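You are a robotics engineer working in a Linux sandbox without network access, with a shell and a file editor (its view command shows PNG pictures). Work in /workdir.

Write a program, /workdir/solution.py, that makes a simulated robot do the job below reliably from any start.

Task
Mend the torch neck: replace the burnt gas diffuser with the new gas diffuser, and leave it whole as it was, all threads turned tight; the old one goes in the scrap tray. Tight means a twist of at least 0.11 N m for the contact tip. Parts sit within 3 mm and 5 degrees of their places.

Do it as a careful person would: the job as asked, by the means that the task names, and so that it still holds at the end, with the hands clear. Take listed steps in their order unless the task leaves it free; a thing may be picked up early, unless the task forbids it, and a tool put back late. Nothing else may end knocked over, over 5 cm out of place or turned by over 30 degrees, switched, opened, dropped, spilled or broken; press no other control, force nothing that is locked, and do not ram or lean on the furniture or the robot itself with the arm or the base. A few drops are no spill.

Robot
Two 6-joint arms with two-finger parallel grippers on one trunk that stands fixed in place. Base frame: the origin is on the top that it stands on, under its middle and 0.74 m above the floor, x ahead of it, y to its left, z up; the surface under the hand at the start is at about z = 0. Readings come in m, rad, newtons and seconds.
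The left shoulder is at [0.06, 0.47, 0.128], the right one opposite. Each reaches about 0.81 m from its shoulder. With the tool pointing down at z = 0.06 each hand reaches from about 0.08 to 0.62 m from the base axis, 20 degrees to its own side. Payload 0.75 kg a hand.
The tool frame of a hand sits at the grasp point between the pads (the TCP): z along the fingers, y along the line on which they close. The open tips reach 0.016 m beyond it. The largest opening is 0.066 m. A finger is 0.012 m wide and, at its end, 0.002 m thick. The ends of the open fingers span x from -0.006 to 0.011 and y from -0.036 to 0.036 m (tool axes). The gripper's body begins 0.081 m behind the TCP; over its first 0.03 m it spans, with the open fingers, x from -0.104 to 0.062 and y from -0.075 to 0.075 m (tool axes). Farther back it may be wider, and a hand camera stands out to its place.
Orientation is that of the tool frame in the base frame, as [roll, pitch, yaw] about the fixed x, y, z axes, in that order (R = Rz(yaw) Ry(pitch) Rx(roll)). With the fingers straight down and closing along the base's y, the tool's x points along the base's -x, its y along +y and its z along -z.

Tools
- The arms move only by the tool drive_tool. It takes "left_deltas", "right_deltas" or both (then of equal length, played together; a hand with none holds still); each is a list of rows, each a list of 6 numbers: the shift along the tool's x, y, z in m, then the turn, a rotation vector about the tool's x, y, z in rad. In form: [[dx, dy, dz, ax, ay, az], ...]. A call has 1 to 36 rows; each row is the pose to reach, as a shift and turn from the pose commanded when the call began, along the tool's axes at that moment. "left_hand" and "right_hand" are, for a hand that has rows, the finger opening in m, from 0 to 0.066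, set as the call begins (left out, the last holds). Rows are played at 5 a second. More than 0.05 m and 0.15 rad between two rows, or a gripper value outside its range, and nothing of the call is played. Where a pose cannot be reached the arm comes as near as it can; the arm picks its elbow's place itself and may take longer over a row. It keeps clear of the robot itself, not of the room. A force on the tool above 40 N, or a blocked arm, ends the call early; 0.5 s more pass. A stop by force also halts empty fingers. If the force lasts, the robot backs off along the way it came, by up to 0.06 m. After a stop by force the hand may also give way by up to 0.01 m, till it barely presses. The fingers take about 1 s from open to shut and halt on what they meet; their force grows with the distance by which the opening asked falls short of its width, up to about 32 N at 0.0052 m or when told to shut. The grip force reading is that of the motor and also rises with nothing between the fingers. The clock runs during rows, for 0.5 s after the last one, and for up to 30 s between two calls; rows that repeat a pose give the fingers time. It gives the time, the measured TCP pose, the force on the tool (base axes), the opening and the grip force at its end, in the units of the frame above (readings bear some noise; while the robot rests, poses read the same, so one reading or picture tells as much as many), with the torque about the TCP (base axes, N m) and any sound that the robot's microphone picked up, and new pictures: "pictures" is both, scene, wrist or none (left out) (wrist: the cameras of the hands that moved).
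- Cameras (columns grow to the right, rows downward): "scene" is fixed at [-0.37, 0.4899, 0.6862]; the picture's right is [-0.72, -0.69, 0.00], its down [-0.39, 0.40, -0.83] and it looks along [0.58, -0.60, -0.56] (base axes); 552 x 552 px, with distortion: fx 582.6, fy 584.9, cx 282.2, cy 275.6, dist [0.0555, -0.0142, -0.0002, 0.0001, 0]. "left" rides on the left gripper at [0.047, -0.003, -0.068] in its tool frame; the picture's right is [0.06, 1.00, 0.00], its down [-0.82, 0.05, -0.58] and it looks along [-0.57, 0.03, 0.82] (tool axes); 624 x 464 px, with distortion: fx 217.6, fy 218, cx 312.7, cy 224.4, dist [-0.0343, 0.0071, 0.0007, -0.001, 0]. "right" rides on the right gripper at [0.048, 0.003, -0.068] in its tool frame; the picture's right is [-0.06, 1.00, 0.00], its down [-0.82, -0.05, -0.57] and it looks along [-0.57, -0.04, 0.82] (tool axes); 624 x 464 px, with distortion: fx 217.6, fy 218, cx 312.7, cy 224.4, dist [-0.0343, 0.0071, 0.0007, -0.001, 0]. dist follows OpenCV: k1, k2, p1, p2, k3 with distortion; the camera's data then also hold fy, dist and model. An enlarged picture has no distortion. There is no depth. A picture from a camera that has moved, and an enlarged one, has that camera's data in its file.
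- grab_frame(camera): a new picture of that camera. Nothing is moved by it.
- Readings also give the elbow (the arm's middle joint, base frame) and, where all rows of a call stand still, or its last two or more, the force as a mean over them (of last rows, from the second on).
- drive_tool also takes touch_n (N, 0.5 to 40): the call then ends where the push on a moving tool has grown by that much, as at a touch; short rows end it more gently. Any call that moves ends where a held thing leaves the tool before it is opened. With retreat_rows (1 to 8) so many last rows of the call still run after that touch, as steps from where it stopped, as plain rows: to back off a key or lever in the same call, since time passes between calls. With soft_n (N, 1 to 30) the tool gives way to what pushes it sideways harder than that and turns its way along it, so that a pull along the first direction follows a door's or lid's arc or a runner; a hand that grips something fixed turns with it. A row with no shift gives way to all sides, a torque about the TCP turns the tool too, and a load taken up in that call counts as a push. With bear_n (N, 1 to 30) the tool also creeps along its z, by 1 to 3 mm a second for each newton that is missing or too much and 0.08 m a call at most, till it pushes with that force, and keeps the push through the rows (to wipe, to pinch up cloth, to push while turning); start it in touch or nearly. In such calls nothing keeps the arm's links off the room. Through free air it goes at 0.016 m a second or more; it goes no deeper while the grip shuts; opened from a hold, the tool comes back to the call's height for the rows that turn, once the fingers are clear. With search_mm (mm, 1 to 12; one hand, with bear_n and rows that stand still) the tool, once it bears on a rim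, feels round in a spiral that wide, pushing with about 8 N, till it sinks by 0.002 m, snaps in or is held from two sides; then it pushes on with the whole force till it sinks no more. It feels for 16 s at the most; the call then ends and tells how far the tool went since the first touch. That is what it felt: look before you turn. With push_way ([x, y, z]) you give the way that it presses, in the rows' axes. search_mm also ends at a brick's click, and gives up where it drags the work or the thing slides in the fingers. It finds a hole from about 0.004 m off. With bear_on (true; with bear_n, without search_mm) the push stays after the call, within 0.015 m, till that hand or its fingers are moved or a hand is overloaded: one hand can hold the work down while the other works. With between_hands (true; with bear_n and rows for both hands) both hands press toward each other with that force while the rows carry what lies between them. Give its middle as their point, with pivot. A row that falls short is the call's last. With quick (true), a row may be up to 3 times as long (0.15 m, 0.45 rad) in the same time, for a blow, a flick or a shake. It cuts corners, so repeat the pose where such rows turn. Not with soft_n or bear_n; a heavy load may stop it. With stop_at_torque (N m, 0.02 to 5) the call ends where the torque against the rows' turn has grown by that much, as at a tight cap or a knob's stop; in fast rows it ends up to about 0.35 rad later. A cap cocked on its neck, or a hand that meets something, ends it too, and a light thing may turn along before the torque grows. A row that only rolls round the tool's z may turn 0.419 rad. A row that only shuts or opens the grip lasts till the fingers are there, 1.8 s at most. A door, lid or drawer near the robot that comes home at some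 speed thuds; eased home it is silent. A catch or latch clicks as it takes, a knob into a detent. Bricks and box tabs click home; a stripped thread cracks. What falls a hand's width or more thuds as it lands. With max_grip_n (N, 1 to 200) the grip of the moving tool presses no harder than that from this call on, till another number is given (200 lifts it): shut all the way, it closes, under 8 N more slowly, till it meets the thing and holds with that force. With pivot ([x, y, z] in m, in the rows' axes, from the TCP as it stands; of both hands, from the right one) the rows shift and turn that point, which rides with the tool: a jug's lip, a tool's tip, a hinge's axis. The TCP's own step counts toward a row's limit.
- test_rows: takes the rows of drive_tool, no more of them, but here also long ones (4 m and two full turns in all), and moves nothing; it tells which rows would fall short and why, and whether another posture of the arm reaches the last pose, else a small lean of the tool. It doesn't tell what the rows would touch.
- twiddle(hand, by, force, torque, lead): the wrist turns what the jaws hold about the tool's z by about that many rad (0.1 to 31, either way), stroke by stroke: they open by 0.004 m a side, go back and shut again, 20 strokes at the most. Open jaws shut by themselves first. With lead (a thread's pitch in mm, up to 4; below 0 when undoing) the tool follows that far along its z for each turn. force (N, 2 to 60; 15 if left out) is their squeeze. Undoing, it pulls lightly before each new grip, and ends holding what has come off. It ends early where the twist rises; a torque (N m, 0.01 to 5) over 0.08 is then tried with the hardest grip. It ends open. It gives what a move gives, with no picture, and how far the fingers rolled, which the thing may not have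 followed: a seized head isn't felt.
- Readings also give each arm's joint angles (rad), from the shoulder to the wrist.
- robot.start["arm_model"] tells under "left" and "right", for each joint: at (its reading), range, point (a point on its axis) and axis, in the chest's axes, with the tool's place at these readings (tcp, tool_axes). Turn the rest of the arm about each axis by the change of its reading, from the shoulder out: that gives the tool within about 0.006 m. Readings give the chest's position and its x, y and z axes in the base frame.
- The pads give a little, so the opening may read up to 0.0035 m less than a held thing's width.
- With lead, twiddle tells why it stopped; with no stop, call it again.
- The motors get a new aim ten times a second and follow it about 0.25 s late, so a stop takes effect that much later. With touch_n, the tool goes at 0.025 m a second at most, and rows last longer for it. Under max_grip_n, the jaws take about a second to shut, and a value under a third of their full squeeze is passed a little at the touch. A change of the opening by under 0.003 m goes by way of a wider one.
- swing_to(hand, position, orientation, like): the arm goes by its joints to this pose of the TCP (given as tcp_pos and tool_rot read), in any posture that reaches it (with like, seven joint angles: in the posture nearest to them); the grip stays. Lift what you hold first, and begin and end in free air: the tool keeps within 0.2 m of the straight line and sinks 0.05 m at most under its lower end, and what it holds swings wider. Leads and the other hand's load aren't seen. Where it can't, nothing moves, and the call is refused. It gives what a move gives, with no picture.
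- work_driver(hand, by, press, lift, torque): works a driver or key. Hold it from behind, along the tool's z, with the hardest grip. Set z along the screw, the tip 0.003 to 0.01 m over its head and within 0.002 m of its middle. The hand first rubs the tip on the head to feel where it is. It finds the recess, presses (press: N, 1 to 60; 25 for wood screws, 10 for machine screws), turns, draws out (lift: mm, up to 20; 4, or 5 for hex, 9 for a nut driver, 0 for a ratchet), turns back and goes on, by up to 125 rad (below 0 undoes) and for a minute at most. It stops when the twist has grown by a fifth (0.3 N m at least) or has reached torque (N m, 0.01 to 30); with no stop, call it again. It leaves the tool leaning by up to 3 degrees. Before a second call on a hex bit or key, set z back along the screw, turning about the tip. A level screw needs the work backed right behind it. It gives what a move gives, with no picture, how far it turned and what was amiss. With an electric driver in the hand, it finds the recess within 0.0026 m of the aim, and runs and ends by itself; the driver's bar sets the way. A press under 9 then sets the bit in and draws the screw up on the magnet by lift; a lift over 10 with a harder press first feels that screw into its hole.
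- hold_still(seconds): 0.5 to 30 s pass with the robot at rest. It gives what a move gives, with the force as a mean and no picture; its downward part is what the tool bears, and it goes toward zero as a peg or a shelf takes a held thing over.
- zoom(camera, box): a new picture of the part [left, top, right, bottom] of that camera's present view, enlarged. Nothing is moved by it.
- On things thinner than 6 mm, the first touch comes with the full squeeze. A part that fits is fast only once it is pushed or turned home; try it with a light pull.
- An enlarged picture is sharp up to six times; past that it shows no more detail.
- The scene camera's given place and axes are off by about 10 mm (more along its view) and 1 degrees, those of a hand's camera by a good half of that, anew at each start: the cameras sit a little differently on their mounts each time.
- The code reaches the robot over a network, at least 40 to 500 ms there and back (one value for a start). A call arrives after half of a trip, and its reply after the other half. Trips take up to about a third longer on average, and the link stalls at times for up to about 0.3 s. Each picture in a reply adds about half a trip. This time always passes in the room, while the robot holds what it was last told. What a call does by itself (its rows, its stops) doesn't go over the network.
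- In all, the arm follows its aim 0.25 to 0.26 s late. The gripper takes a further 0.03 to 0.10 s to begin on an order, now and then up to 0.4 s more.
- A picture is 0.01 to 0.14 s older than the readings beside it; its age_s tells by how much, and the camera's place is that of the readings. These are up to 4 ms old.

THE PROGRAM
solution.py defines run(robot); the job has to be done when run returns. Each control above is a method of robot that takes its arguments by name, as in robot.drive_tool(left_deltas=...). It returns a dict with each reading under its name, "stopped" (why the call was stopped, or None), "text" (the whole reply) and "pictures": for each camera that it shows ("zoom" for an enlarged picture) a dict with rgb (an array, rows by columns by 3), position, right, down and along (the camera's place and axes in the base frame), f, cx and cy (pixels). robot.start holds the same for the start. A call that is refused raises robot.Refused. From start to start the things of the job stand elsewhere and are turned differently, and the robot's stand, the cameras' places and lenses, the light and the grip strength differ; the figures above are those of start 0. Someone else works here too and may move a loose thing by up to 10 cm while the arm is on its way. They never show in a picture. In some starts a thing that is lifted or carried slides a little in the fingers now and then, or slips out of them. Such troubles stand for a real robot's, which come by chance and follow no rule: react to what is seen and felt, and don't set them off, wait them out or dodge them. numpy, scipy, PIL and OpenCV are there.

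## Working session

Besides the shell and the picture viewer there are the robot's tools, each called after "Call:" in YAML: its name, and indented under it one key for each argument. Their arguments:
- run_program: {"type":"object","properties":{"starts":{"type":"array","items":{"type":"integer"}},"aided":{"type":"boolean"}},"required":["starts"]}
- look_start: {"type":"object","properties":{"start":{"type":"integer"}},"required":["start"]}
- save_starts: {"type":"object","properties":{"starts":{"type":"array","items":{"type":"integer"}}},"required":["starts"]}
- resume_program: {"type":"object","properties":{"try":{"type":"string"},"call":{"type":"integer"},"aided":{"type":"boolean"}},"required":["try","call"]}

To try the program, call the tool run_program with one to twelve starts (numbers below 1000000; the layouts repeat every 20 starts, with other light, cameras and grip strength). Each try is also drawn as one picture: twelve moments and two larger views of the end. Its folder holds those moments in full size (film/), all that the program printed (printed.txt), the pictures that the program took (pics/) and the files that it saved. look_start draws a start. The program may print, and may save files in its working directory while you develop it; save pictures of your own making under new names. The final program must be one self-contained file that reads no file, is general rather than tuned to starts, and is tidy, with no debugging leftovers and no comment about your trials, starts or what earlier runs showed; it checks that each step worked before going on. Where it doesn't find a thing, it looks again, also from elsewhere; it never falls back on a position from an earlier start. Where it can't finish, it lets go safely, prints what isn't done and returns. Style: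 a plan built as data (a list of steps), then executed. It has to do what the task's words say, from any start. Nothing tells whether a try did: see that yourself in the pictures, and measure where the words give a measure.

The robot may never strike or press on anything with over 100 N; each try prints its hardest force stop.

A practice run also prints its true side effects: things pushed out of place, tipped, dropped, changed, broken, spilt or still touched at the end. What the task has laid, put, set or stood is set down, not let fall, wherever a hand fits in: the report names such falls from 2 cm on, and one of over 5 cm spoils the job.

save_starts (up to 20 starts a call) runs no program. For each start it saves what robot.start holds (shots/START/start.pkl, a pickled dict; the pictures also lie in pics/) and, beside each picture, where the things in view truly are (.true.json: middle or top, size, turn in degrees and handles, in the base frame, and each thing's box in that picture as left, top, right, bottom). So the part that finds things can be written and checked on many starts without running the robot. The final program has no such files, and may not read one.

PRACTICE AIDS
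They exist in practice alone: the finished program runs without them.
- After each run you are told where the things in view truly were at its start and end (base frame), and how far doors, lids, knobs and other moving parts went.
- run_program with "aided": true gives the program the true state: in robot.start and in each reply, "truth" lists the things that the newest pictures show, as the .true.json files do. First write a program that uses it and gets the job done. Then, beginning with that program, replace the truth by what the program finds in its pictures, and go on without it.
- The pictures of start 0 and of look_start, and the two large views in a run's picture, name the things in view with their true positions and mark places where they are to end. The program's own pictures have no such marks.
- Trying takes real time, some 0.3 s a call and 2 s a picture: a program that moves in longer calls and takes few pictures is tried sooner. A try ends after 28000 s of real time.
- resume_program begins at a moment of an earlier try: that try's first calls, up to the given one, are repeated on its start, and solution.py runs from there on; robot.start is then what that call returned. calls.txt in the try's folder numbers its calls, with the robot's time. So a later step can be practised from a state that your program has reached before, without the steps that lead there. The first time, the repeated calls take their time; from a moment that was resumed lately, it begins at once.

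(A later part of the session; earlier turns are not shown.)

```bash
cd /workdir && cat src/a_math.py src/b_arm.py
```

```text
from functools import cached_property

import cv2
import numpy as np
from scipy.ndimage import gaussian_filter1d
from scipy.spatial.transform import Rotation

X, Y, Z = np.eye(3)
norm, inverse = np.linalg.norm, np.linalg.inv


class Trouble(Exception):
    """A step could not be done."""


# ---------------------------------------------------------------- frames

def turn(vector):
    vector = np.array(vector, float)
    return Rotation.from_rotvec(vector.reshape(-1, 3)).as_matrix().reshape(vector.shape + (3,))


def turn_vector(rot):
    return Rotation.from_matrix(rot).as_rotvec()


def frame(rot=np.eye(3), at=(0, 0, 0)):
    rot, at = np.asarray(rot, float), np.asarray(at, float)
    out = np.zeros(np.broadcast_shapes(rot.shape[:-2], at.shape[:-1]) + (4, 4))
    out[..., :3, :3], out[..., :3, 3], out[..., 3, 3] = rot, at, 1
    return out


def shift(vector):
    return frame(at=vector)


def above(pose, height):
    return shift(Z * height) @ pose


def spin(axis, angle):
    return frame(turn(np.multiply.outer(angle, axis)))


def apply(pose, points):
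    return np.asarray(points, float) @ pose[:3, :3].T + pose[:3, 3]


def as_row(pose):
    return np.r_[pose[:3, 3], turn_vector(pose[:3, :3])]


def from_row(row):
    return frame(turn(row[3:]), row[:3])


def unit(vector):
    return vector / (norm(vector, axis=-1, keepdims=True) + 1e-12)


# ---------------------------------------------------------------- arms

class Chain:
    """Kinematics of one arm. Joint angles count about +z and +y of the upright arm."""
    LOW = np.array([-2.9, -1.75, 0.45, -2.85, 0.3, -2.85])
    HIGH = np.array([2.9, 1.17, 3.0, 2.85, 2.1, 2.85])

    def __init__(self, model, chest):
        points = np.array(model['point'])
        self.shoulder = points[1] + chest
        elbow = turn(-model['at'][1] * np.array(model['axis'][1])) @ (points[3] - points[1])
        self.upper = np.array([norm(elbow[:2]), 0, elbow[2]])
        self.fore = norm(points[5] - points[3])
        self.hand = norm(model['tcp'] - points[5])

    def links(self, q):
        """Frames of the upper arm, the forearm and the tool."""
        upper = shift(self.shoulder) @ spin(Z, q[..., 0]) @ spin(Y, q[..., 1])
        fore = upper @ shift(self.upper) @ spin(Y, q[..., 2])
        wrist = fore @ shift(Z * self.fore) @ spin(Z, q[..., 3]) @ spin(Y, q[..., 4])
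        return upper, fore, wrist @ spin(Z, q[..., 5]) @ shift(Z * self.hand)

    def tool(self, q):
        return self.links(q)[2]

    def solve(self, pose):
        """Joint angles with the elbow up and the wrist bent forward."""
        wrist = pose[..., :3, 3] - self.hand * pose[..., :3, 2] - self.shoulder
        upper, crook = norm(self.upper), np.arctan2(self.upper[0], self.upper[2])
        cosine = (norm(wrist, axis=-1) ** 2 - upper ** 2 - self.fore ** 2) / (2 * upper * self.fore)
        bend = np.arccos(np.clip(cosine, -1, 1))
        lean = (np.arctan2(norm(wrist[..., :2], axis=-1), wrist[..., 2])
                - np.arctan2(self.fore * np.sin(bend), upper + self.fore * np.cos(bend)))
        waist = np.arctan2(wrist[..., 1], wrist[..., 0])
        rest = inverse(spin(Z, waist) @ spin(Y, lean + bend)) @ pose
        return np.stack([waist, lean - crook, bend + crook,
                         np.arctan2(rest[..., 1, 2], rest[..., 0, 2]),
                         np.arccos(np.clip(rest[..., 2, 2], -1, 1)),
                         np.arctan2(rest[..., 2, 1], -rest[..., 2, 0])], -1)

    def ease(self, q):
        """How far (rad) a posture is from its nearest limit or from the stretched arm."""
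        return np.minimum(q - self.LOW, self.HIGH - q).min(-1)

    def jacobian(self, q, point):
        """Shift of a point of the tool and turn of the tool, for each joint."""
        here, near = self.tool(q), self.tool(q + 1e-5 * np.eye(6))
        return np.array([np.r_[apply(t, point) - apply(here, point), turn_vector(t[:3, :3] @ here[:3, :3].T)]
                         for t in near]).T / 1e-5


class Arm:
    """One arm with soft, sticking joints, and what the cameras have told about its errors."""

    def __init__(self, robot, side):
        self.robot, self.side, self.sign = robot, side, 1 if side == 'left' else -1
        self.chain = Chain(robot.start['arm_model'][side], np.array(robot.start['chest position']))
        self.offset = np.zeros(6)   # true joint angles less those read
        self.base = np.eye(4)       # what these offsets do not explain, as a motion of the whole arm
        self.held = self.in_hand = None
        self.sounds = ''
        self.take(robot.start)
        self.aim = self.q.copy()    # joint angles last commanded
        self.given_mount = inverse(self.read) @ View(robot.start['pictures'][side]).pose
        self.mount, self.mount_support = self.given_mount, 0.5

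    def take(self, reply):
        value = lambda name: np.array(reply[f'{self.side}_{name}'])
        self.read = frame(Rotation.from_euler('xyz', value('tool_rot')).as_matrix(), value('tcp_pos'))
        self.q = self.chain.solve(self.read)
        self.width, self.squeeze = float(value('width')), float(value('finger_force'))
        self.force = value('mean force' if f'{self.side}_mean force' in reply else 'wrist_force')
        self.moment = value('moment')
        self.stopped = reply.get('stopped') or ('out of reach' if 'out of reach' in reply.get('text', '') else None)
        self.sounds += str(reply.get('heard') or '')
        if 'leant' in reply.get('text', ''): print('   STOP leant', [l for l in reply['text'].split('\n') if 'leant' in l]) #dbg
        if reply.get('heard'): print('   heard', reply['heard']) #dbg
        if self.stopped and 'torque' not in self.stopped: print('   STOP', self.side, self.stopped[:90]) #dbg

    @property
    def pose(self):
        return self.links(self.q)[2]

    @property
    def strained(self):
        """Whether the arm has been stopped or is about to reach its force limit."""
        return bool(self.stopped) or norm(self.force) > 35

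    def links(self, q):
        return [self.base @ link for link in self.chain.links(q + self.offset)]

    def joints_for(self, pose):
        return self.chain.solve(inverse(self.base) @ pose) - self.offset

    def correct(self, motion):
        """Takes in that the tool is truly moved by this much from where it was believed to be."""
        true = motion @ self.pose
        effect = self.chain.jacobian(self.q + self.offset, np.zeros(3))
        rest = np.diag(np.repeat([0.003, 0.008], 3) / 0.015) ** 2
        self.offset = self.offset + effect.T @ np.linalg.solve(effect @ effect.T + rest, self.miss(true, np.zeros(3)))
        self.base = true @ inverse(self.chain.tool(self.q + self.offset))

    def slack(self, q):
        """By how much the command has to lead each joint to move it down, and to move it up."""
        reach = self.chain.upper[2] * np.sin(q[1] + 0.2) + self.chain.fore * np.sin(q[1] + q[2])
        return (np.array([-0.001, -0.010 - 0.065 * reach, -0.016, -0.001, -0.002, -0.002]),
                np.array([0.001, -0.002, -0.004, 0.001, 0.002, 0.002]))

    def drive(self, rows, **options):
        """One call of drive_tool, with rows given as poses relative to the one commanded."""
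        target = self.chain.tool(self.aim) @ rows[-1]
        deltas = [[float(v) for v in as_row(row)] for row in rows]
        if 'width' in options:
            options[f'{self.side}_hand'] = float(options.pop('width'))
        self.take(self.robot.drive_tool(**{f'{self.side}_deltas': deltas}, **options))
        self.note_lead(np.mean(self.slack(self.q), axis=0) if self.stopped else self.chain.solve(target) - self.q)

    def note_lead(self, lead):
        """Notes by how much the command leads the joints, as far as the motors' torque bears that out."""
        torque = -self.force @ self.chain.jacobian(self.q, -self.chain.hand * Z)[:3]
        felt = np.array([-0.0142, -0.0093]) + np.array([0.0068, 0.0033]) * torque[1:3]
        self.aim = self.q + np.r_[lead[0], np.clip(lead[1:3], felt - 0.005, felt + 0.005), lead[3:]]
        if D.moves: print('        lead', np.round(lead[1:3] * 1e3), 'felt', np.round(felt * 1e3)) #dbg

    def command(self, aims, **options):
        """Commands a list of postures, cut into rows of an easy pace."""
        aims, steps = [self.aim, *aims], []
        for a, b in zip(aims, aims[1:]):
            step = as_row(inverse(self.chain.tool(a)) @ self.chain.tool(b))
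            count = int(max(norm(step[:3]) / 0.03, np.abs(b - a).sum() / 0.14)) + 1
            steps += list(np.linspace(a, b, count + 1)[1:])
        for first in range(0, len(steps), 35):
            rows = inverse(self.chain.tool(self.aim)) @ self.chain.tool(np.array(steps[first:first + 35]))
            self.drive([*rows, rows[-1]], **options)
            if self.stopped:
                return

    def follow(self, postures, free=True, **options):
        """Moves through postures, leading each joint by its slack."""
        before, lead, aims = self.q, self.aim - self.q, []
        for last, q in zip([self.q, *postures], postures):
            down, up = self.slack(q)
            share = np.clip(np.abs(q - last) / 0.002, 0, 1)
            lead = lead + share * (np.where(q > last, up, down) - lead)
            aims.append(q + lead)
        self.command(aims, **options)
        note_move(self, before, q, last) #dbg
        if free and not self.stopped:
            self.learn_lead(before, q > last)

    def learn_lead(self, before, rising):
        """After a move in free air, a joint that has moved trails its command by just its slack."""
        down, up = self.slack(self.q)
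        self.note_lead(np.where(np.abs(self.q - before) > 0.003, np.where(rising, up, down),
                                np.clip(self.aim - self.q, down, up)))

    def line(self, goal, step=0.01, **options):
        """Moves the tool straight to a pose."""
        start = self.pose
        way = as_row(inverse(start) @ goal)
        count = int(max(norm(way[:3]) / step, norm(way[3:]) / 0.1)) + 1
        self.follow([self.joints_for(start @ from_row(way * k / count)) for k in range(1, count + 1)], **options)

    def miss(self, goal, point):
        """What a point of the tool lacks of its place at the goal, and the turn that is lacking."""
        pose = self.pose
        return np.r_[apply(goal, point) - apply(pose, point), turn_vector(goal[:3, :3] @ pose[:3, :3].T)]

    def settle(self, goal, point=(0, 0, 0), across=0.0006, height=0.002, angle=0.012, tries=6):
        """Small corrections until a point of the tool is within these bounds of its place at the goal."""
        bounds = np.array([across, across, height, angle, angle, angle])
        for _ in range(tries):
            miss = self.miss(goal, point) / bounds
            if max(norm(miss[:2]), abs(miss[2]), norm(miss[3:])) < 1:
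                return
            effect = self.chain.jacobian(self.q, point) / bounds[:, None]
            others = np.delete(effect, 1, axis=1)
            change = np.linalg.lstsq(others, miss, rcond=1e-4)[0]
            if norm(others @ change - miss) < 0.5:
                change = np.insert(change, 1, 0)    # the stickiest joint, the shoulder, can stay
            else:
                change = np.linalg.lstsq(effect, miss, rcond=1e-4)[0]
            self.follow([self.q + change * (0.9 if norm(miss) > 3 else 0.6)])

    def nudge(self, point, step):
        """Shifts the command, with whatever lead it has, by a small step."""
        self.command([self.aim + np.linalg.solve(self.chain.jacobian(self.q, point), np.r_[step, np.zeros(3)])])

    def press(self, point, force):
        """Presses down ever harder, until it sinks or reads that force; tells whether it has sunk."""
        start = self.pose
        for _ in range(int(force)):
            if self.force[2] > force or self.strained or self.miss(start, point)[2] > 0.001:
                break
            self.nudge(point, -0.002 * Z)
        return self.miss(start, point)[2] > 0.001

    def lower(self, goal, point, push=3.5):
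        """Feels its way down to a pose in short steps, until it is there or something bears it with a
        push (N) beyond the joints' friction. Gives the height that is still lacking."""
        friction, self.stopped = 6.0, None
        while (lacking := -self.miss(goal, point)[2]) > 0.0007 and not self.stopped:
            before, step = self.q, min(0.003, lacking + 0.0005)
            target = self.joints_for(above(goal, lacking - step))
            self.follow([target], free=False)
            sunk = lacking + self.miss(goal, point)[2]
            if sunk > 0.7 * step:
                friction = np.clip(self.force[2], friction, 9)
                self.learn_lead(before, target > before)
            elif sunk < 0.3 * step and not self.press(point, friction + push):
                break
        return -self.miss(goal, point)[2]

    def slide(self, goal, point, tries=7):
        """Keeps pressing on a rim while it slides toward the goal's axis, until the part sinks."""
        start = self.miss(goal, point)[2]
        for _ in range(tries):
            miss = self.miss(goal, point)
            self.nudge(point, np.r_[unit(miss[:2]) * np.clip(norm(miss[:2]), 0.0006, 0.0012), 0])
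            if self.strained or self.miss(goal, point)[2] - start > 0.0015:
                return

    def relax(self, share=1.0):
        """Stops pushing on whatever the hand touches, or gives up that share of the push."""
        self.command([self.aim + share * (self.q + np.mean(self.slack(self.q), axis=0) - self.aim)])

    def fingers(self, width, **options):
        self.drive([np.eye(4)], width=width, **options)

    def twist(self):
        """The mean torque (N m) with which the resting wrist turns about the tool's z, friction included."""
        readings = []
        for _ in range(4):
            self.take(self.robot.hold_still(seconds=0.5))
            readings.append(-self.moment @ self.read[:3, 2])
        return np.mean(readings)
```

Call:
run_program:
  starts: [13,49,50,51,52,53,54,55,56,57,58,59]

```text
start 13: the program ran to its end; ended at 1364 s after 466 calls; force stops 0; side effects: none; picture: runs/058_start13/film.png
truly, at the start (base frame, m): gas diffuser middle [0.125, -0.163, 0.012], turned 126.0 degrees; gas shroud middle [0.09, -0.01, 0.171], turned -90.0 degrees; scrap tray top [0.085, 0.235, 0.004], turned -77.0 degrees; clipboard middle [0.37, -0.45, 0.009], turned -86.0 degrees; leaflet middle [0.365, 0.009, 0.133], turned -83.0 degrees; scrap tray middle [0.085, 0.235, 0.015], turned -77.0 degrees
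truly, at the end (base frame, m): gas diffuser middle [0.125, -0.163, 0.012], turned 126.0 degrees; gas shroud middle [0.089, 0.002, 0.215], turned -22.0 degrees; burnt gas diffuser middle [0.09, -0.01, 0.162], turned -90.0 degrees; scrap tray top [0.085, 0.235, 0.004], turned -77.0 degrees; clipboard middle [0.37, -0.45, 0.009], turned -86.0 degrees; scrap tray middle [0.085, 0.235, 0.015], turned -77.0 degrees; leaflet middle [0.365, 0.009, 0.133], turned -83.0 degrees
[35]   heard pop
[37]   STOP left stopped in row 9 (left hand): the held thing left the tool; the commanded pose is now the
[39]  trouble: the shroud has slipped out of the fingers
[122]  trouble: the shroud is not to be found
[205]  trouble: the shroud is not to be found
[209]   STOP right out of reach
[292]  trouble: the shroud is not to be found
[296]   STOP right out of reach
[379]  trouble: the shroud is not to be found
[464]  trouble: the shroud is not to be found
[466]NOT DONE take the shroud off and stand it aside

start 49: the program ran to its end; ended at 746 s after 416 calls; force stops 0; side effects: none; picture: runs/058_start49/film.png
truly, at the start (base frame, m): gas diffuser middle [0.199, -0.113, 0.012], turned 75.0 degrees; contact tip middle [0.34, -0.06, 0.187], turned -90.0 degrees; gas shroud middle [0.34, -0.06, 0.171], turned -90.0 degrees; scrap tray top [0.294, 0.186, 0.004], turned -72.0 degrees; tip block middle [0.177, -0.24, 0.01], turned -97.0 degrees; leaflet middle [0.552, 0.007, 0.133], turned -73.0 degrees; scrap tray middle [0.294, 0.186, 0.015], turned -72.0 degrees
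truly, at the end (base frame, m): gas diffuser middle [0.34, -0.06, 0.162], turned 88.0 degrees; contact tip middle [0.34, -0.06, 0.187], turned 130.0 degrees; gas shroud middle [0.34, -0.06, 0.171], turned -90.0 degrees; burnt gas diffuser middle [0.286, 0.183, 0.016], turned -14.0 degrees; scrap tray top [0.295, 0.185, 0.004], turned -72.0 degrees; tip block middle [0.177, -0.24, 0.01], turned -97.0 degrees; scrap tray middle [0.295, 0.185, 0.015], turned -72.0 degrees; clipboard middle [0.62, -0.5, 0.009], turned -86.0 degrees
[37]   heard pop
[351]   twists 0.21 8 33.3
[407]   heard snap
[416]DONE 417 cpu 25

start 50: the program ran to its end; ended at 741 s after 439 calls; force stops 0; side effects: none; picture: runs/058_start50/film.png
truly, at the start (base frame, m): gas diffuser middle [0.151, -0.056, 0.012], turned 128.0 degrees; contact tip middle [0.24, -0.06, 0.187], turned -90.0 degrees; gas shroud middle [0.24, -0.06, 0.171], turned -90.0 degrees; scrap tray top [0.233, 0.162, 0.004], turned -70.0 degrees; scrap tray middle [0.233, 0.162, 0.015], turned -70.0 degrees; clipboard middle [0.52, -0.5, 0.009], turned -86.0 degrees; tip block middle [0.071, -0.303, 0.01], turned -116.0 degrees; leaflet middle [0.519, -0.108, 0.133], turned -86.0 degrees
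truly, at the end (base frame, m): gas diffuser middle [0.241, -0.061, 0.162], turned 94.0 degrees; contact tip middle [0.24, -0.06, 0.187], turned 125.0 degrees; gas shroud middle [0.24, -0.06, 0.171], turned -135.0 degrees; burnt gas diffuser middle [0.226, 0.163, 0.016], turned 6.0 degrees; scrap tray top [0.233, 0.162, 0.004], turned -70.0 degrees; tip block middle [0.071, -0.303, 0.01], turned -116.0 degrees; scrap tray middle [0.233, 0.162, 0.015], turned -70.0 degrees; clipboard middle [0.52, -0.5, 0.009], turned -86.0 degrees; leaflet middle [0.519, -0.108, 0.133], turned -86.0 degrees
[41]   heard pop
[365]   twists 0.17 14 33.0
[384]   twists 0.19 3 33.0
[430]   heard snap
[439]DONE 440 cpu 29

start 51: the program ran to its end; ended at 867 s after 505 calls; force stops 0; side effects: none; picture: runs/058_start51/film.png
truly, at the start (base frame, m): gas diffuser middle [0.234, -0.116, 0.012], turned 88.0 degrees; contact tip middle [0.24, -0.06, 0.187], turned -90.0 degrees; gas shroud middle [0.24, -0.06, 0.171], turned -90.0 degrees; scrap tray top [0.154, 0.193, 0.004], turned -86.0 degrees; leaflet middle [0.456, 0.042, 0.133], turned -73.0 degrees; tip block middle [0.181, -0.297, 0.01], turned -72.0 degrees
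truly, at the end (base frame, m): gas diffuser middle [0.24, -0.061, 0.162], turned 5.0 degrees; contact tip middle [0.24, -0.06, 0.187], turned 125.0 degrees; gas shroud middle [0.24, -0.06, 0.171], turned -133.0 degrees; burnt gas diffuser middle [0.166, 0.195, 0.016], turned -28.0 degrees; scrap tray top [0.155, 0.193, 0.004], turned -86.0 degrees; tip block middle [0.181, -0.297, 0.01], turned -72.0 degrees; scrap tray middle [0.155, 0.193, 0.015], turned -86.0 degrees; clipboard middle [0.52, -0.5, 0.009], turned -86.0 degrees; leaflet middle [0.456, 0.042, 0.133], turned -73.0 degrees
[33]   heard pop
[366]   twists 0.17 14 28.6
[440]   twists 0.17 14 28.2
[490]   heard snap
[505]DONE 506 cpu 36

start 52: the program ran to its end; ended at 815 s after 497 calls; force stops 0; side effects: none; picture: runs/058_start52/film.png
truly, at the start (base frame, m): gas diffuser middle [0.308, 0.083, 0.012], turned -104.0 degrees; contact tip middle [0.24, -0.06, 0.187], turned -90.0 degrees; gas shroud middle [0.24, -0.06, 0.171], turned -90.0 degrees; scrap tray top [0.112, 0.162, 0.004], turned -112.0 degrees; scrap tray middle [0.112, 0.162, 0.015], turned -112.0 degrees; clipboard middle [0.52, -0.5, 0.009], turned -86.0 degrees; leaflet middle [0.562, 0.042, 0.133], turned -86.0 degrees
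truly, at the end (base frame, m): gas diffuser middle [0.24, -0.061, 0.162], turned -153.0 degrees; contact tip middle [0.24, -0.06, 0.187], turned 128.0 degrees; gas shroud middle [0.24, -0.06, 0.171], turned -136.0 degrees; burnt gas diffuser middle [0.109, 0.164, 0.016], turned -38.0 degrees; scrap tray top [0.112, 0.161, 0.004], turned -112.0 degrees; clipboard middle [0.52, -0.5, 0.009], turned -86.0 degrees; tip block middle [0.095, -0.18, 0.01], turned -82.0 degrees; scrap tray middle [0.112, 0.161, 0.015], turned -112.0 degrees
[38]   heard pop
[358]   twists 0.13 14 23.8
[435]   twists 0.15 14 24.2
[484]   heard snap
[497]DONE 498 cpu 28

start 53: the program ran to its end; ended at 776 s after 376 calls; force stops 0; side effects: none; picture: runs/058_start53/film.png
truly, at the start (base frame, m): gas diffuser middle [0.125, -0.163, 0.012], turned 126.0 degrees; gas shroud middle [0.09, -0.01, 0.171], turned -90.0 degrees; scrap tray top [0.085, 0.235, 0.004], turned -77.0 degrees; leaflet middle [0.365, 0.009, 0.133], turned -83.0 degrees; clipboard middle [0.37, -0.45, 0.009], turned -86.0 degrees; scrap tray middle [0.085, 0.235, 0.015], turned -77.0 degrees
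truly, at the end (base frame, m): gas diffuser middle [0.09, -0.011, 0.162], turned 154.0 degrees; contact tip middle [0.09, -0.01, 0.187], turned 131.0 degrees; gas shroud middle [0.09, -0.01, 0.171], turned -89.0 degrees; burnt gas diffuser middle [0.087, 0.238, 0.016], turned -61.0 degrees; scrap tray top [0.085, 0.234, 0.004], turned -77.0 degrees; clipboard middle [0.37, -0.45, 0.009], turned -86.0 degrees; scrap tray middle [0.085, 0.234, 0.015], turned -77.0 degrees; leaflet middle [0.365, 0.009, 0.133], turned -83.0 degrees
[36]   heard pop
[319]   twists 0.19 6 32.0
[365]   heard snap
[376]DONE 377 cpu 27

start 54: the program ran to its end; ended at 718 s after 450 calls; force stops 0; side effects: none; picture: runs/058_start54/film.png
truly, at the start (base frame, m): gas diffuser middle [0.154, -0.02, 0.012], turned -147.0 degrees; gas shroud middle [0.24, 0.04, 0.171], turned -90.0 degrees; scrap tray top [0.187, 0.29, 0.004], turned -52.0 degrees; scrap tray middle [0.187, 0.29, 0.015], turned -52.0 degrees; leaflet middle [0.51, 0.142, 0.133], turned -79.0 degrees; clipboard middle [0.52, -0.4, 0.009], turned -86.0 degrees
truly, at the end (base frame, m): gas shroud middle [0.24, 0.04, 0.171], turned -44.0 degrees; burnt gas diffuser middle [0.192, 0.29, 0.016], turned 23.0 degrees; scrap tray top [0.187, 0.29, 0.004], turned -52.0 degrees; scrap tray middle [0.187, 0.29, 0.015], turned -52.0 degrees; clipboard middle [0.52, -0.4, 0.009], turned -86.0 degrees; leaflet middle [0.51, 0.142, 0.133], turned -79.0 degrees; tip block middle [0.065, -0.104, 0.01], turned -81.0 degrees
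[47]   heard pop
[348]   twists 0.18 10 32.8
[408]   heard snap
[450]DONE 451 cpu 28

start 55: the program ran to its end; ended at 752 s after 383 calls; force stops 0; side effects: none; picture: runs/058_start55/film.png
truly, at the start (base frame, m): gas diffuser middle [0.187, -0.093, 0.012], turned -108.0 degrees; contact tip middle [0.24, -0.06, 0.187], turned -90.0 degrees; gas shroud middle [0.24, -0.06, 0.171], turned -90.0 degrees; scrap tray top [0.231, 0.16, 0.004], turned -120.0 degrees; leaflet middle [0.447, 0.066, 0.133], turned -85.0 degrees; tip block middle [0.091, -0.238, 0.01], turned -114.0 degrees
truly, at the end (base frame, m): gas diffuser middle [0.241, -0.06, 0.162], turned 179.0 degrees; contact tip middle [0.24, -0.06, 0.187], turned 131.0 degrees; gas shroud middle [0.24, -0.06, 0.171], turned -54.0 degrees; burnt gas diffuser middle [0.229, 0.161, 0.016], turned -46.0 degrees; scrap tray top [0.232, 0.159, 0.004], turned -120.0 degrees; tip block middle [0.091, -0.238, 0.01], turned -114.0 degrees; scrap tray middle [0.232, 0.159, 0.015], turned -120.0 degrees; clipboard middle [0.52, -0.5, 0.009], turned -86.0 degrees; leaflet middle [0.447, 0.066, 0.133], turned -85.0 degrees
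[37]   heard pop
[320]   twists 0.2 7 33.2
[371]   heard snap
[383]DONE 384 cpu 26

start 56: the program ran to its end; ended at 773 s after 445 calls; force stops 0; side effects: none; picture: runs/058_start56/film.png
truly, at the start (base frame, m): gas diffuser middle [0.036, -0.102, 0.012], turned 131.0 degrees; contact tip middle [0.14, -0.06, 0.187], turned -90.0 degrees; gas shroud middle [0.14, -0.06, 0.171], turned -90.0 degrees; scrap tray top [0.074, 0.194, 0.004], turned -84.0 degrees; clipboard middle [0.42, -0.5, 0.009], turned -86.0 degrees; tip block middle [0.069, -0.33, 0.01], turned -87.0 degrees
truly, at the end (base frame, m): gas diffuser middle [0.141, -0.06, 0.162], turned 127.0 degrees; contact tip middle [0.14, -0.06, 0.187], turned 113.0 degrees; gas shroud middle [0.14, -0.06, 0.171], turned 178.0 degrees; burnt gas diffuser middle [0.079, 0.192, 0.016], turned -174.0 degrees; scrap tray top [0.073, 0.192, 0.004], turned -84.0 degrees; clipboard middle [0.42, -0.5, 0.009], turned -86.0 degrees; tip block middle [0.069, -0.33, 0.01], turned -87.0 degrees; scrap tray middle [0.073, 0.192, 0.015], turned -84.0 degrees; leaflet middle [0.423, -0.022, 0.133], turned -97.0 degrees
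[34]   heard pop
[375]   twists 0.18 9 33.0
[445]DONE 446 cpu 30

start 57: the program ran to its end; ended at 807 s after 405 calls; force stops 0; side effects: none; picture: runs/058_start57/film.png
truly, at the start (base frame, m): gas diffuser middle [0.163, -0.088, 0.012], turned -88.0 degrees; contact tip middle [0.24, 0.04, 0.187], turned -90.0 degrees; gas shroud middle [0.24, 0.04, 0.171], turned -90.0 degrees; scrap tray top [0.107, 0.151, 0.004], turned -123.0 degrees; leaflet middle [0.48, 0.093, 0.133], turned -106.0 degrees; scrap tray middle [0.107, 0.151, 0.015], turned -123.0 degrees; clipboard middle [0.52, -0.4, 0.009], turned -86.0 degrees; tip block middle [0.244, -0.206, 0.01], turned -98.0 degrees
truly, at the end (base frame, m): gas diffuser middle [0.24, 0.04, 0.162], turned -106.0 degrees; contact tip middle [0.24, 0.04, 0.187], turned 131.0 degrees; gas shroud middle [0.24, 0.04, 0.171], turned -142.0 degrees; burnt gas diffuser middle [0.112, 0.152, 0.016], turned -48.0 degrees; scrap tray top [0.107, 0.152, 0.004], turned -123.0 degrees; tip block middle [0.244, -0.206, 0.01], turned -98.0 degrees; clipboard middle [0.52, -0.4, 0.009], turned -86.0 degrees; scrap tray middle [0.107, 0.152, 0.015], turned -123.0 degrees; leaflet middle [0.48, 0.093, 0.133], turned -106.0 degrees
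[40]   heard pop
[348]   twists 0.18 10 33.2
[393]   heard snap
[405]DONE 406 cpu 26

start 58: the program ran to its end; ended at 1029 s after 452 calls; force stops 0; side effects: none; picture: runs/058_start58/film.png
truly, at the start (base frame, m): gas diffuser middle [0.089, -0.117, 0.012], turned -34.0 degrees; gas shroud middle [0.14, -0.06, 0.171], turned -90.0 degrees; scrap tray top [0.036, 0.158, 0.004], turned -83.0 degrees; leaflet middle [0.408, -0.048, 0.133], turned -106.0 degrees; tip block middle [0.081, -0.227, 0.01], turned -110.0 degrees
truly, at the end (base frame, m): gas diffuser middle [0.14, -0.06, 0.162], turned -72.0 degrees; contact tip middle [0.14, -0.06, 0.187], turned 130.0 degrees; gas shroud middle [0.14, -0.06, 0.171], turned 90.0 degrees; burnt gas diffuser middle [0.04, 0.161, 0.016], turned -172.0 degrees; scrap tray top [0.035, 0.157, 0.004], turned -82.0 degrees; clipboard middle [0.42, -0.5, 0.009], turned -86.0 degrees; tip block middle [0.081, -0.227, 0.01], turned -110.0 degrees; scrap tray middle [0.035, 0.157, 0.015], turned -82.0 degrees; leaflet middle [0.408, -0.048, 0.133], turned -106.0 degrees
[32]   heard pop
[63]  trouble: the new diffuser is not where it was
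[392]   twists 0.19 8 34.1
[452]DONE 453 cpu 40

start 59: the program ran to its end; ended at 712 s after 389 calls; force stops 0; side effects: none; picture: runs/058_start59/film.png
truly, at the start (base frame, m): gas diffuser middle [0.208, -0.043, 0.012], turned -83.0 degrees; contact tip middle [0.34, -0.06, 0.187], turned -90.0 degrees; gas shroud middle [0.34, -0.06, 0.171], turned -90.0 degrees; scrap tray top [0.206, 0.084, 0.004], turned -115.0 degrees; tip block middle [0.32, -0.275, 0.01], turned -81.0 degrees; leaflet middle [0.526, 0.023, 0.133], turned -99.0 degrees; scrap tray middle [0.206, 0.084, 0.015], turned -115.0 degrees
truly, at the end (base frame, m): gas diffuser middle [0.34, -0.061, 0.162], turned -143.0 degrees; contact tip middle [0.34, -0.06, 0.187], turned 130.0 degrees; gas shroud middle [0.34, -0.06, 0.171], turned -45.0 degrees; burnt gas diffuser middle [0.208, 0.08, 0.016], turned -78.0 degrees; scrap tray top [0.206, 0.084, 0.004], turned -115.0 degrees; tip block middle [0.32, -0.275, 0.01], turned -81.0 degrees; scrap tray middle [0.206, 0.084, 0.015], turned -115.0 degrees; clipboard middle [0.62, -0.5, 0.009], turned -86.0 degrees
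[32]   heard pop
[327]   twists 0.21 6 33.3
[380]   heard snap
[389]DONE 390 cpu 25
```

```bash
cd /workdir && cat src/i_skills.py
```

```text
# ---------------------------------------------------------------- skills

PITCH = 0.00125     # of the tip's thread
THREAD_START = 0.1707    # height of the tip's foot when it stands on the thread
SNUG, TIGHT, AMPLE = 0.08, 0.12, 0.18    # N m: the tip is seated; is surely tight; needs no more
DOWN = spin(Y, np.pi)
UPRIGHT_HOLD = DOWN @ shift(-0.028 * Z) @ spin(Z, np.pi / 6)    # the tip on the wrist's roll axis, gripped narrowest


class Skills:
    """What the arms can do with the parts."""

    def __init__(self, robot):
        self.robot = robot
        self.arms = [Arm(robot, side) for side in ('left', 'right')]
        self.world = World(self.arms)
        self.eyes = Eyes(robot, self.world)
        self.tip_arm, self.threaded = None, True

    # ---- moving about

    def travel(self, arm, pose, without=None):
        arm.follow(list(self.world.route(arm, arm.joints_for(pose), without)))
        self.check_hold(arm)
        if arm.stopped:
            raise Trouble(f'the {arm.side} arm was stopped on its way: {arm.stopped}')

    def rest(self, *arms):
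        for arm in arms:
            pose = shift([0.27, 0.43 * arm.sign, 0.14]) @ spin(Z, -0.19 * arm.sign) @ DOWN
            if norm(arm.pose[:3, 3] - pose[:3, 3]) > 0.04:
                self.travel(arm, pose)

    def back_off(self):
        """Takes each hand straight up from whatever it is close to."""
        for arm in self.arms if self.world.torch is not None else ():
            if not arm.held and arm.width < 0.02:
                arm.fingers(0.035)
            for _ in range(4):
                if self.world.room(arm, arm.q, arm.width) < 0.008:
                    arm.line(above(arm.pose, 0.025), step=0.005)

    def other(self, arm):
        return self.arms[arm is self.arms[0]]

    def holder(self, part):
        return next((arm for arm in self.arms if arm.held is part), None)

    def check_hold(self, arm):
        part = arm.held
        if part and arm.width < 0.005:
            arm.held = None
            arm.fingers(part.opening)
            arm.line(above(arm.pose, 0.025))
            raise Trouble(f'the {part.name} has slipped out of the fingers')

    # ---- finding things

    def survey(self):
        views = []
        for x in (0.26, 0.08):
            for arm in self.arms:
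                arm.line(shift([x + 0.15 * self.world.whim(), (0.14 + 0.2 * self.world.whim()) * arm.sign, 0.335]) @ DOWN, 0.03)
            for arm in self.arms:
                if arm.mount_support < 0.8:
                    self.eyes.calibrate(arm)
                views.append(self.eyes.look(arm))
        if any(arm.mount is arm.given_mount for arm in self.arms):
            raise Trouble('a camera does not show its fingers clearly')
        self.eyes.map_table(views)
        new = self.world.parts['new diffuser']
        for arm, view in zip(self.arms, views[2:]):
            arm.correct(view.pose @ inverse(arm.pose @ arm.mount))
            if new.pose is None:
                self.eyes.spot(arm, new, view)
        self.rest(*self.arms)

    def look_outs(self):
        """Takes the hands to one look-out after another, and gives the arm each time."""
        for x, y in np.roll([(0.26, 0.14), (0.1, 0.14), (0.26, 0.03), (0.14, 0.27), (0.36, 0.25)], self.world.setbacks // 2, 0):
            for arm in sorted(self.arms, key=lambda arm: arm.held is not None):
                self.rest(self.other(arm))
                self.travel(arm, shift([x, y * arm.sign, 0.32]) @ DOWN)
                fit = self.eyes.fit_torch(arm, Eyes.ASTRAY)
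                if fit.support > 0.65:
                    arm.correct(self.world.torch @ inverse(fit.pose))
                yield arm

    def search(self, part):
        if not any(self.eyes.spot(arm, part) for arm in self.look_outs()):
            raise Trouble(f'the {part.name} is not to be found')

    def search_tray(self):
        if not any(self.eyes.sight_tray(arm, True) for arm in self.look_outs()):
            raise Trouble('the scrap tray is not to be found')

    # ---- choosing grasps and places

    def best_grasp(self, arm, part, target=None, pose=None):
        """The mark, the tool's pose and the hold for picking a part up, if it then has to go to a target."""
        holds, pose = np.array([hold(part, tilt) for tilt in TILTS]), part.pose if pose is None else pose
        tools, marks = stances(self.world, arm, part, pose, holds)
        if target is None and lies(pose):
            marks[np.abs(TILTS) > 1] *= 0.1     # held so, it could not be stood up
        if target is not None:
            marks = np.minimum(marks, stances(self.world, arm, part, target, holds)[1].max(1, keepdims=True)) + 0.1 * marks
        marks = marks * np.interp(np.degrees(TILTS), [-90, -60, -15, 0, 25, 45, 60, 90], [0.1, 0.3, 0.6, 0.8, 1, 1, 0.8, 0.2])[:, None]
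        best = np.unravel_index(marks.argmax(), marks.shape)
        return marks[best], tools[best], holds[best[0]]

    def free_place(self, part, arms):
        """A bare place on the table, out of the way, that suits these arms."""
        places = np.array([(x, y, 0) for x in np.arange(0.06, 0.42, 0.03) for y in np.arange(-0.3, 0.31, 0.03)])
        room = union(self.world.things(part))(places + 0.02 * Z)
        keep = (room > 0.045) & self.eyes.bare(self.eyes.overview, places, 0.03)
        best, holds = (0, None), np.array([hold(part, tilt) for tilt in np.radians([25, 35, 45])])
        for place, gap in zip(places[keep], room[keep]):
            mark = np.interp(gap, [0, 0.1], [0.3, 1]) * np.interp(abs(place[1]), [0, 0.18, 0.3], [0.8, 1, 0.9])
            for arm in arms:
                if mark > best[0]:
                    mark *= max(self.best_pose(arm, shift(place))[0] if arm.held is part
                                else stances(self.world, arm, part, shift(place), holds)[1].max(), 0)
            best = max(best, (mark, shift(place)), key=lambda entry: entry[0])
        if best[1] is None:
            raise Trouble(f'no room to stand the {part.name}')
        return best[1]

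    def best_pose(self, arm, place):
        """The mark and the pose for bringing the held part to a place, turned about its own axis as suits
        the arm. A part that had fallen over may be laid on its side."""
        part = arm.held
        poses = [place] + (part.lying(place[:3, 3]) if part.fallen and place[2, 3] < 0.01 else [])
        marks = np.array([stances(self.world, arm, part, pose, arm.in_hand[None])[1][0] for pose in poses])
        marks[1:] *= 0.3
        way, heading = np.unravel_index(marks.argmax(), marks.shape)
        return marks.max(), poses[way] @ spin(Z, HEADINGS[heading])

    def pose_at(self, arm, place):
        mark, pose = self.best_pose(arm, place)
        if mark <= 0:
            raise Trouble(f'the {arm.side} arm cannot get the {arm.held.name} there')
        return pose

    # ---- picking up and setting down

    def close_on(self, arm, part, in_hand):
        arm.fingers(0.0)
        if abs(arm.width - 2 * part.radius + 0.001) > 0.0035:
            arm.fingers(part.opening)
            arm.line(above(arm.pose, part.rise))
            raise Trouble(f'the fingers did not close on the {part.name}')
        arm.held, arm.in_hand = part, in_hand
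        part.handled, part.fallen, part.pose = True, lies(part.pose), None

    def pick(self, arm, part, target=None):
        """Takes a part from the table or off the torch."""
        self.rest(self.other(arm))
        mark, tool, in_hand = self.best_grasp(arm, part, target)
        if mark <= 0:
            part.pose = part.pose if part.mounted else None
            raise Trouble(f'the {arm.side} arm cannot get at the {part.name}')
        grasp = inverse(part.pose) @ tool
        arm.fingers(part.opening)
        self.travel(arm, above(tool, part.rise))
        for height, doubt in ((0.012, Eyes.FAR), (0.0, Eyes.NEAR)):
            if part.mounted:
                self.eyes.fix(arm, doubt)
            elif not self.eyes.sight(arm, part, [part.pose], doubt):
                part.pose = None
                self.eyes.spot(arm, part)
                arm.line(above(tool, part.rise + 0.01))
                raise Trouble(f'the {part.name} is not where it was')
            arm.settle(above(part.pose @ grasp, (arm.pose - part.pose @ grasp)[2, 3]), PAD, across=0.002, height=0.005, angle=0.03)
            arm.line(above(part.pose @ grasp, height))
        arm.settle(part.pose @ grasp, PAD, across=0.0012, angle=0.02)
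        tool, mounted = part.pose @ grasp, part.mounted
        self.close_on(arm, part, inverse(arm.pose) @ part.pose)
        part.mounted, part.near_torch = False, mounted
        arm.line(above(tool, part.rise), step=0.005)
        self.check_hold(arm)
        self.eyes.check_grip(arm)

    def release(self, arm, pose):
        part = arm.held
        arm.fingers(part.opening)
        arm.held, part.pose = None, pose

    def set_down(self, arm, place):
        """Sets the held part down on the table or in the tray."""
        part, pose = arm.held, self.pose_at(arm, place)
        self.travel(arm, above(pose @ inverse(arm.in_hand), 0.045))
        self.eyes.check_grip(arm)
        if place[2, 3] == 0 and not self.eyes.still_bare(arm, place):
            self.world.strays.append(drum(place, 0.03, 0.03))
            raise Trouble(f'something stands where the {part.name} was to go')
        tool = pose @ inverse(arm.in_hand)
        arm.line(above(tool, 0.018))
        if arm.lower(above(tool, -0.02), arm.in_hand[:3, 3]) < 0.001:
            arm.line(above(tool, 0.04))
            raise Trouble(f'there is nothing under the {part.name}')
        self.check_hold(arm)
        arm.correct(shift(Z * (pose - arm.pose @ arm.in_hand)[2, 3]))
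        pose = shift((arm.pose @ arm.in_hand - pose)[:3, 3]) @ pose
        arm.relax()
        self.release(arm, pose)
        part.near_torch = False
        arm.line(above(arm.pose, 0.015))
        stays = any(self.eyes.sight(arm, part, [pose], doubt) for doubt in (Eyes.NEAR, Eyes.FAR))
        arm.line(above(arm.pose, part.rise - 0.015))
        if not stays:
            part.pose = None
            raise Trouble(f'the {part.name} has not stayed as it was put')

    def tray_floor(self):
        return above(self.world.places['tray'], 0.004)

    def put_in_tray(self, arm):
        for height in (0.13, 0.06):
            self.travel(arm, above(self.pose_at(arm, self.tray_floor()) @ inverse(arm.in_hand), height))
            if not (self.eyes.sight_tray(arm, False) or self.eyes.sight_tray(arm, True)):
                del self.world.places['tray']
                raise Trouble('the scrap tray is not where it was')
        self.set_down(arm, self.tray_floor())

    # ---- putting parts on the torch

    def foot_height(self, arm):
        """Measures how high the held part's foot is, and corrects the arm's pose by the torch below it."""
        self.check_hold(arm)
        self.eyes.check_grip(arm)
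        self.eyes.fix(arm, Eyes.NEAR, np.clip((arm.pose @ arm.in_hand)[2, 3] - 0.013, 0.115, 0.16))
        print('   foot', (inverse(self.world.torch) @ arm.pose @ arm.in_hand)[:3, 3] * 1e3, arm.force) #dbg
        return (arm.pose @ arm.in_hand)[2, 3]

    def insert(self, arm, home, depth):
        """Lowers the held part toward its pose at home on the torch until its foot is at that height."""
        part, eyes = arm.held, self.eyes
        at = lambda height: above(home, height - part.seat) @ inverse(arm.in_hand)
        self.rest(self.other(arm))
        self.travel(arm, at(part.mouth + 0.025))
        part.near_torch = True
        eyes.check_grip(arm)
        eyes.fix(arm, Eyes.FAR)
        arm.settle(at(part.mouth + 0.02), arm.in_hand[:3, 3], across=0.0012, height=0.006)
        for _ in range(3):
            arm.line(at(ENTRY + 0.008), step=0.005)
            self.foot_height(arm)
            for leeway in np.linspace(0.0015, 0.005, 6):
                arm.lower(at(depth - 0.004), arm.in_hand[:3, 3])
                if self.foot_height(arm) < depth + leeway:
                    return
                arm.slide(at(depth), arm.in_hand[:3, 3])
        arm.line(at(part.mouth + 0.025))
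        raise Trouble(f'the {part.name} does not go on')

    def leave_on_torch(self, arm, height):
        part, across = arm.held, (arm.pose @ arm.in_hand)[:3, 0]
        self.release(arm, above(on_table(*self.world.torch[:2, 3], np.arctan2(across[1], across[0])), height))
        part.mounted = True
        arm.line(above(arm.pose, part.rise))

    def put_on(self, arm, depth):
        """Puts the held part on the torch. The shroud is pressed into its catch, which a light pull undoes."""
        part, catch = arm.held, arm.held.name == 'shroud'
        arm.sounds = ''
        self.insert(arm, self.pose_at(arm, self.world.seat(part)), depth)
        for force in (14, 18):
            if catch and 'snap' not in arm.sounds:
                arm.press(arm.in_hand[:3, 3], force)
        arm.relax(0.5 if catch else 1)
        self.leave_on_torch(arm, depth)
        self.eyes.fix(arm, Eyes.NEAR)
        self.eyes.measure(arm, part)
        if arm.sounds.rfind('pop') > arm.sounds.rfind('snap'):
            part.pose = above(part.pose, 0.003)

    # ---- the thread

    def stroke_range(self, arm, pose):
        """A mark for the best wrist stroke round the tip, the tool's pose where it begins, and its angle."""
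        tip = self.world.parts['tip']
        tools = pose @ spin(Z, np.arange(6) * np.pi / 3) @ inverse(UPRIGHT_HOLD)
        options = []
        for tool, stroke in ((tool, k * np.pi / 3) for tool in tools for k in (1, 2, 3, 4)):
            sweep = arm.joints_for(above(tool, 0.03)) + np.outer(np.linspace(0, stroke, 16), np.eye(6)[5])
            ease = min(arm.chain.ease(sweep).min(), 10 * self.world.room(arm, sweep, tip.opening, tip).min())
            options.append((min(ease, 0.15) * stroke + 0.2 * ease, tool, stroke))
        return max(options, key=lambda option: option[0])

    def roll(self, arm, angle, rise=0.0, pace=0.3, **options):
        """Turns the hand about the tip's axis; a positive angle screws in."""
        axis = arm.in_hand if arm.held else UPRIGHT_HOLD
        shares = np.linspace(0, 1, min(int(abs(angle) / pace) + 2, 36))[1:]
        arm.drive([axis @ shift(Z * rise * share) @ spin(Z, -angle * share) @ inverse(axis) for share in shares], **options)

    def turn_in(self, arm, angle, torque):
        """Screws in at an even pace; tells whether the twist has reached that torque."""
        self.roll(arm, angle, -PITCH * angle / (2 * np.pi), 0.025, stop_at_torque=torque)
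        print('   turn', angle, torque, arm.stopped, arm.width) #dbg
        return 'torque' in (arm.stopped or '')

    def comes_out(self, arm):
        """Pulls lightly on the tip in the fingers and lifts it clear if it follows; tells whether it has."""
        before = arm.pose
        arm.line(above(before, 0.007), free=False)
        print('   pulled', (arm.pose - before)[:3, 3] * 1e3, arm.width, arm.force, arm.stopped) #dbg
        if (arm.pose - before)[2, 3] < 0.001:
            return False
        arm.line(above(before, 0.012), free=False)
        if self.foot_height(arm) < THREAD_START + 0.004:
            return False
        arm.line(above(before, 0.035), step=0.005)
        self.check_hold(arm)
        return True

    def reach_round_tip(self, arm, undo):
        """Brings the open fingers round the tip's flats. Gives the tool's pose there and the stroke."""
        tip = self.world.parts['tip']
        self.rest(self.other(arm))
        arm.fingers(tip.opening)
        _, tool, stroke = self.stroke_range(arm, tip.pose)
        self.travel(arm, above(tool @ spin(Z, stroke / 2), 0.04))
        self.eyes.fix(arm, Eyes.FAR)
        self.eyes.measure(arm, tip)
        _, tool, stroke = self.stroke_range(arm, tip.pose)
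        tool = tool @ spin(Z, stroke * undo)
        for height in (0.035, 0.012):
            arm.line(above(tool, height))
            self.eyes.fix(arm, Eyes.NEAR)
        return tool, stroke

    def grip_flats(self, arm, tool):
        tip = self.world.parts['tip']
        arm.line(tool)
        arm.settle(tool, across=0.0008, height=0.0025)
        arm.fingers(0.0)
        if not 0.0105 < arm.width < 0.017:
            arm.fingers(tip.opening)
            arm.line(above(tool, tip.rise))
            raise Trouble('the fingers did not close on the tip')

    def unscrew(self):
        """Turns the tip out, stroke by stroke, until it follows a light pull."""
        arm, tip = self.tip_arm, self.world.parts['tip']
        tool, stroke = self.reach_round_tip(arm, undo=True)
        rise, self.threaded = PITCH * stroke / (2 * np.pi), False
        for _ in range(int(8 * PITCH / rise)):
            self.grip_flats(arm, tool)
            self.roll(arm, -stroke, rise + 0.001)
            tool, pose = above(tool, rise), above(tip.pose, rise)
            if pose[2, 3] > THREAD_START + 0.3 * PITCH:
                arm.held, arm.in_hand, tip.pose, tip.mounted = tip, UPRIGHT_HOLD, None, False
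                if self.comes_out(arm):
                    return
            arm.relax()
            arm.fingers(tip.opening)
            arm.held, tip.pose, tip.mounted = None, pose, True
            self.roll(arm, stroke)
        arm.line(above(tool, tip.rise))
        raise Trouble('the tip does not come out')

    def start_thread(self, arm):
        """Sets the held tip in its hole and gives it the first stroke."""
        self.rest(self.other(arm))
        self.insert(arm, self.stroke_range(arm, self.world.seat(arm.held))[1] @ UPRIGHT_HOLD, THREAD_START)
        self.turn_in(arm, np.pi / 2, SNUG)
        if self.comes_out(arm):
            raise Trouble('the thread has not caught')
        arm.relax()
        self.leave_on_torch(arm, THREAD_START)
        self.threaded = True

    def pull_tight(self, arm, friction):
        """Turns on in small steps until the twist is ample or the fingers ride over the tip's corners.
        Gives the greatest twist."""
        twists = [0.0]
        while len(twists) < 14 and twists[-1] < AMPLE:
            self.roll(arm, 0.05)
            twists.append(arm.twist() - friction)
        print('   twists', round(max(twists), 2), len(twists), arm.squeeze); print('   all', np.round(twists, 3), 'friction', round(friction, 3)) #dbg
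        return max(twists)

    def tighten(self):
        """Turns the tip in by whole strokes until it is snug, and then pulls it tight with a new grip."""
        arm, tip = self.tip_arm, self.world.parts['tip']
        tool, stroke = self.reach_round_tip(arm, undo=False)
        friction, twists, snug = 0.0, [], False
        for angle in (0.06, -0.06):
            self.roll(arm, angle)
            friction += np.sign(angle) * arm.twist() / 2
        for _ in range(int(12 * np.pi / stroke) + 4):
            self.grip_flats(arm, tool)
            before = arm.q[5]
            if snug:
                twists.append(self.pull_tight(arm, friction))
                snug = twists[-1] > SNUG
                before += 0.3 * snug * (twists[-1] < AMPLE)     # what the fingers have slipped
            else:
                snug = self.turn_in(arm, stroke, SNUG)
            turned, stopped = arm.q[5] - before, arm.stopped
            arm.relax()
            arm.fingers(tip.opening)
            tip.pose = tip.pose @ shift(-Z * PITCH * turned / (2 * np.pi)) @ spin(Z, -turned)
            if snug or stopped:
                self.eyes.fix(arm, Eyes.NEAR)
                self.eyes.measure(arm, tip)
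            print('   turned', turned, 'tip at', tip.pose[2, 3]) #dbg
            if max(twists, default=0) >= AMPLE or sum(twist > TIGHT for twist in twists) > 1:
                break
            _, tool, stroke = self.stroke_range(arm, tip.pose)
            self.roll(arm, arm.joints_for(tool)[5] - arm.q[5])
        arm.line(above(arm.pose, 0.04))
        if max(twists, default=0) < TIGHT:
            raise Trouble('the tip does not come tight')
```

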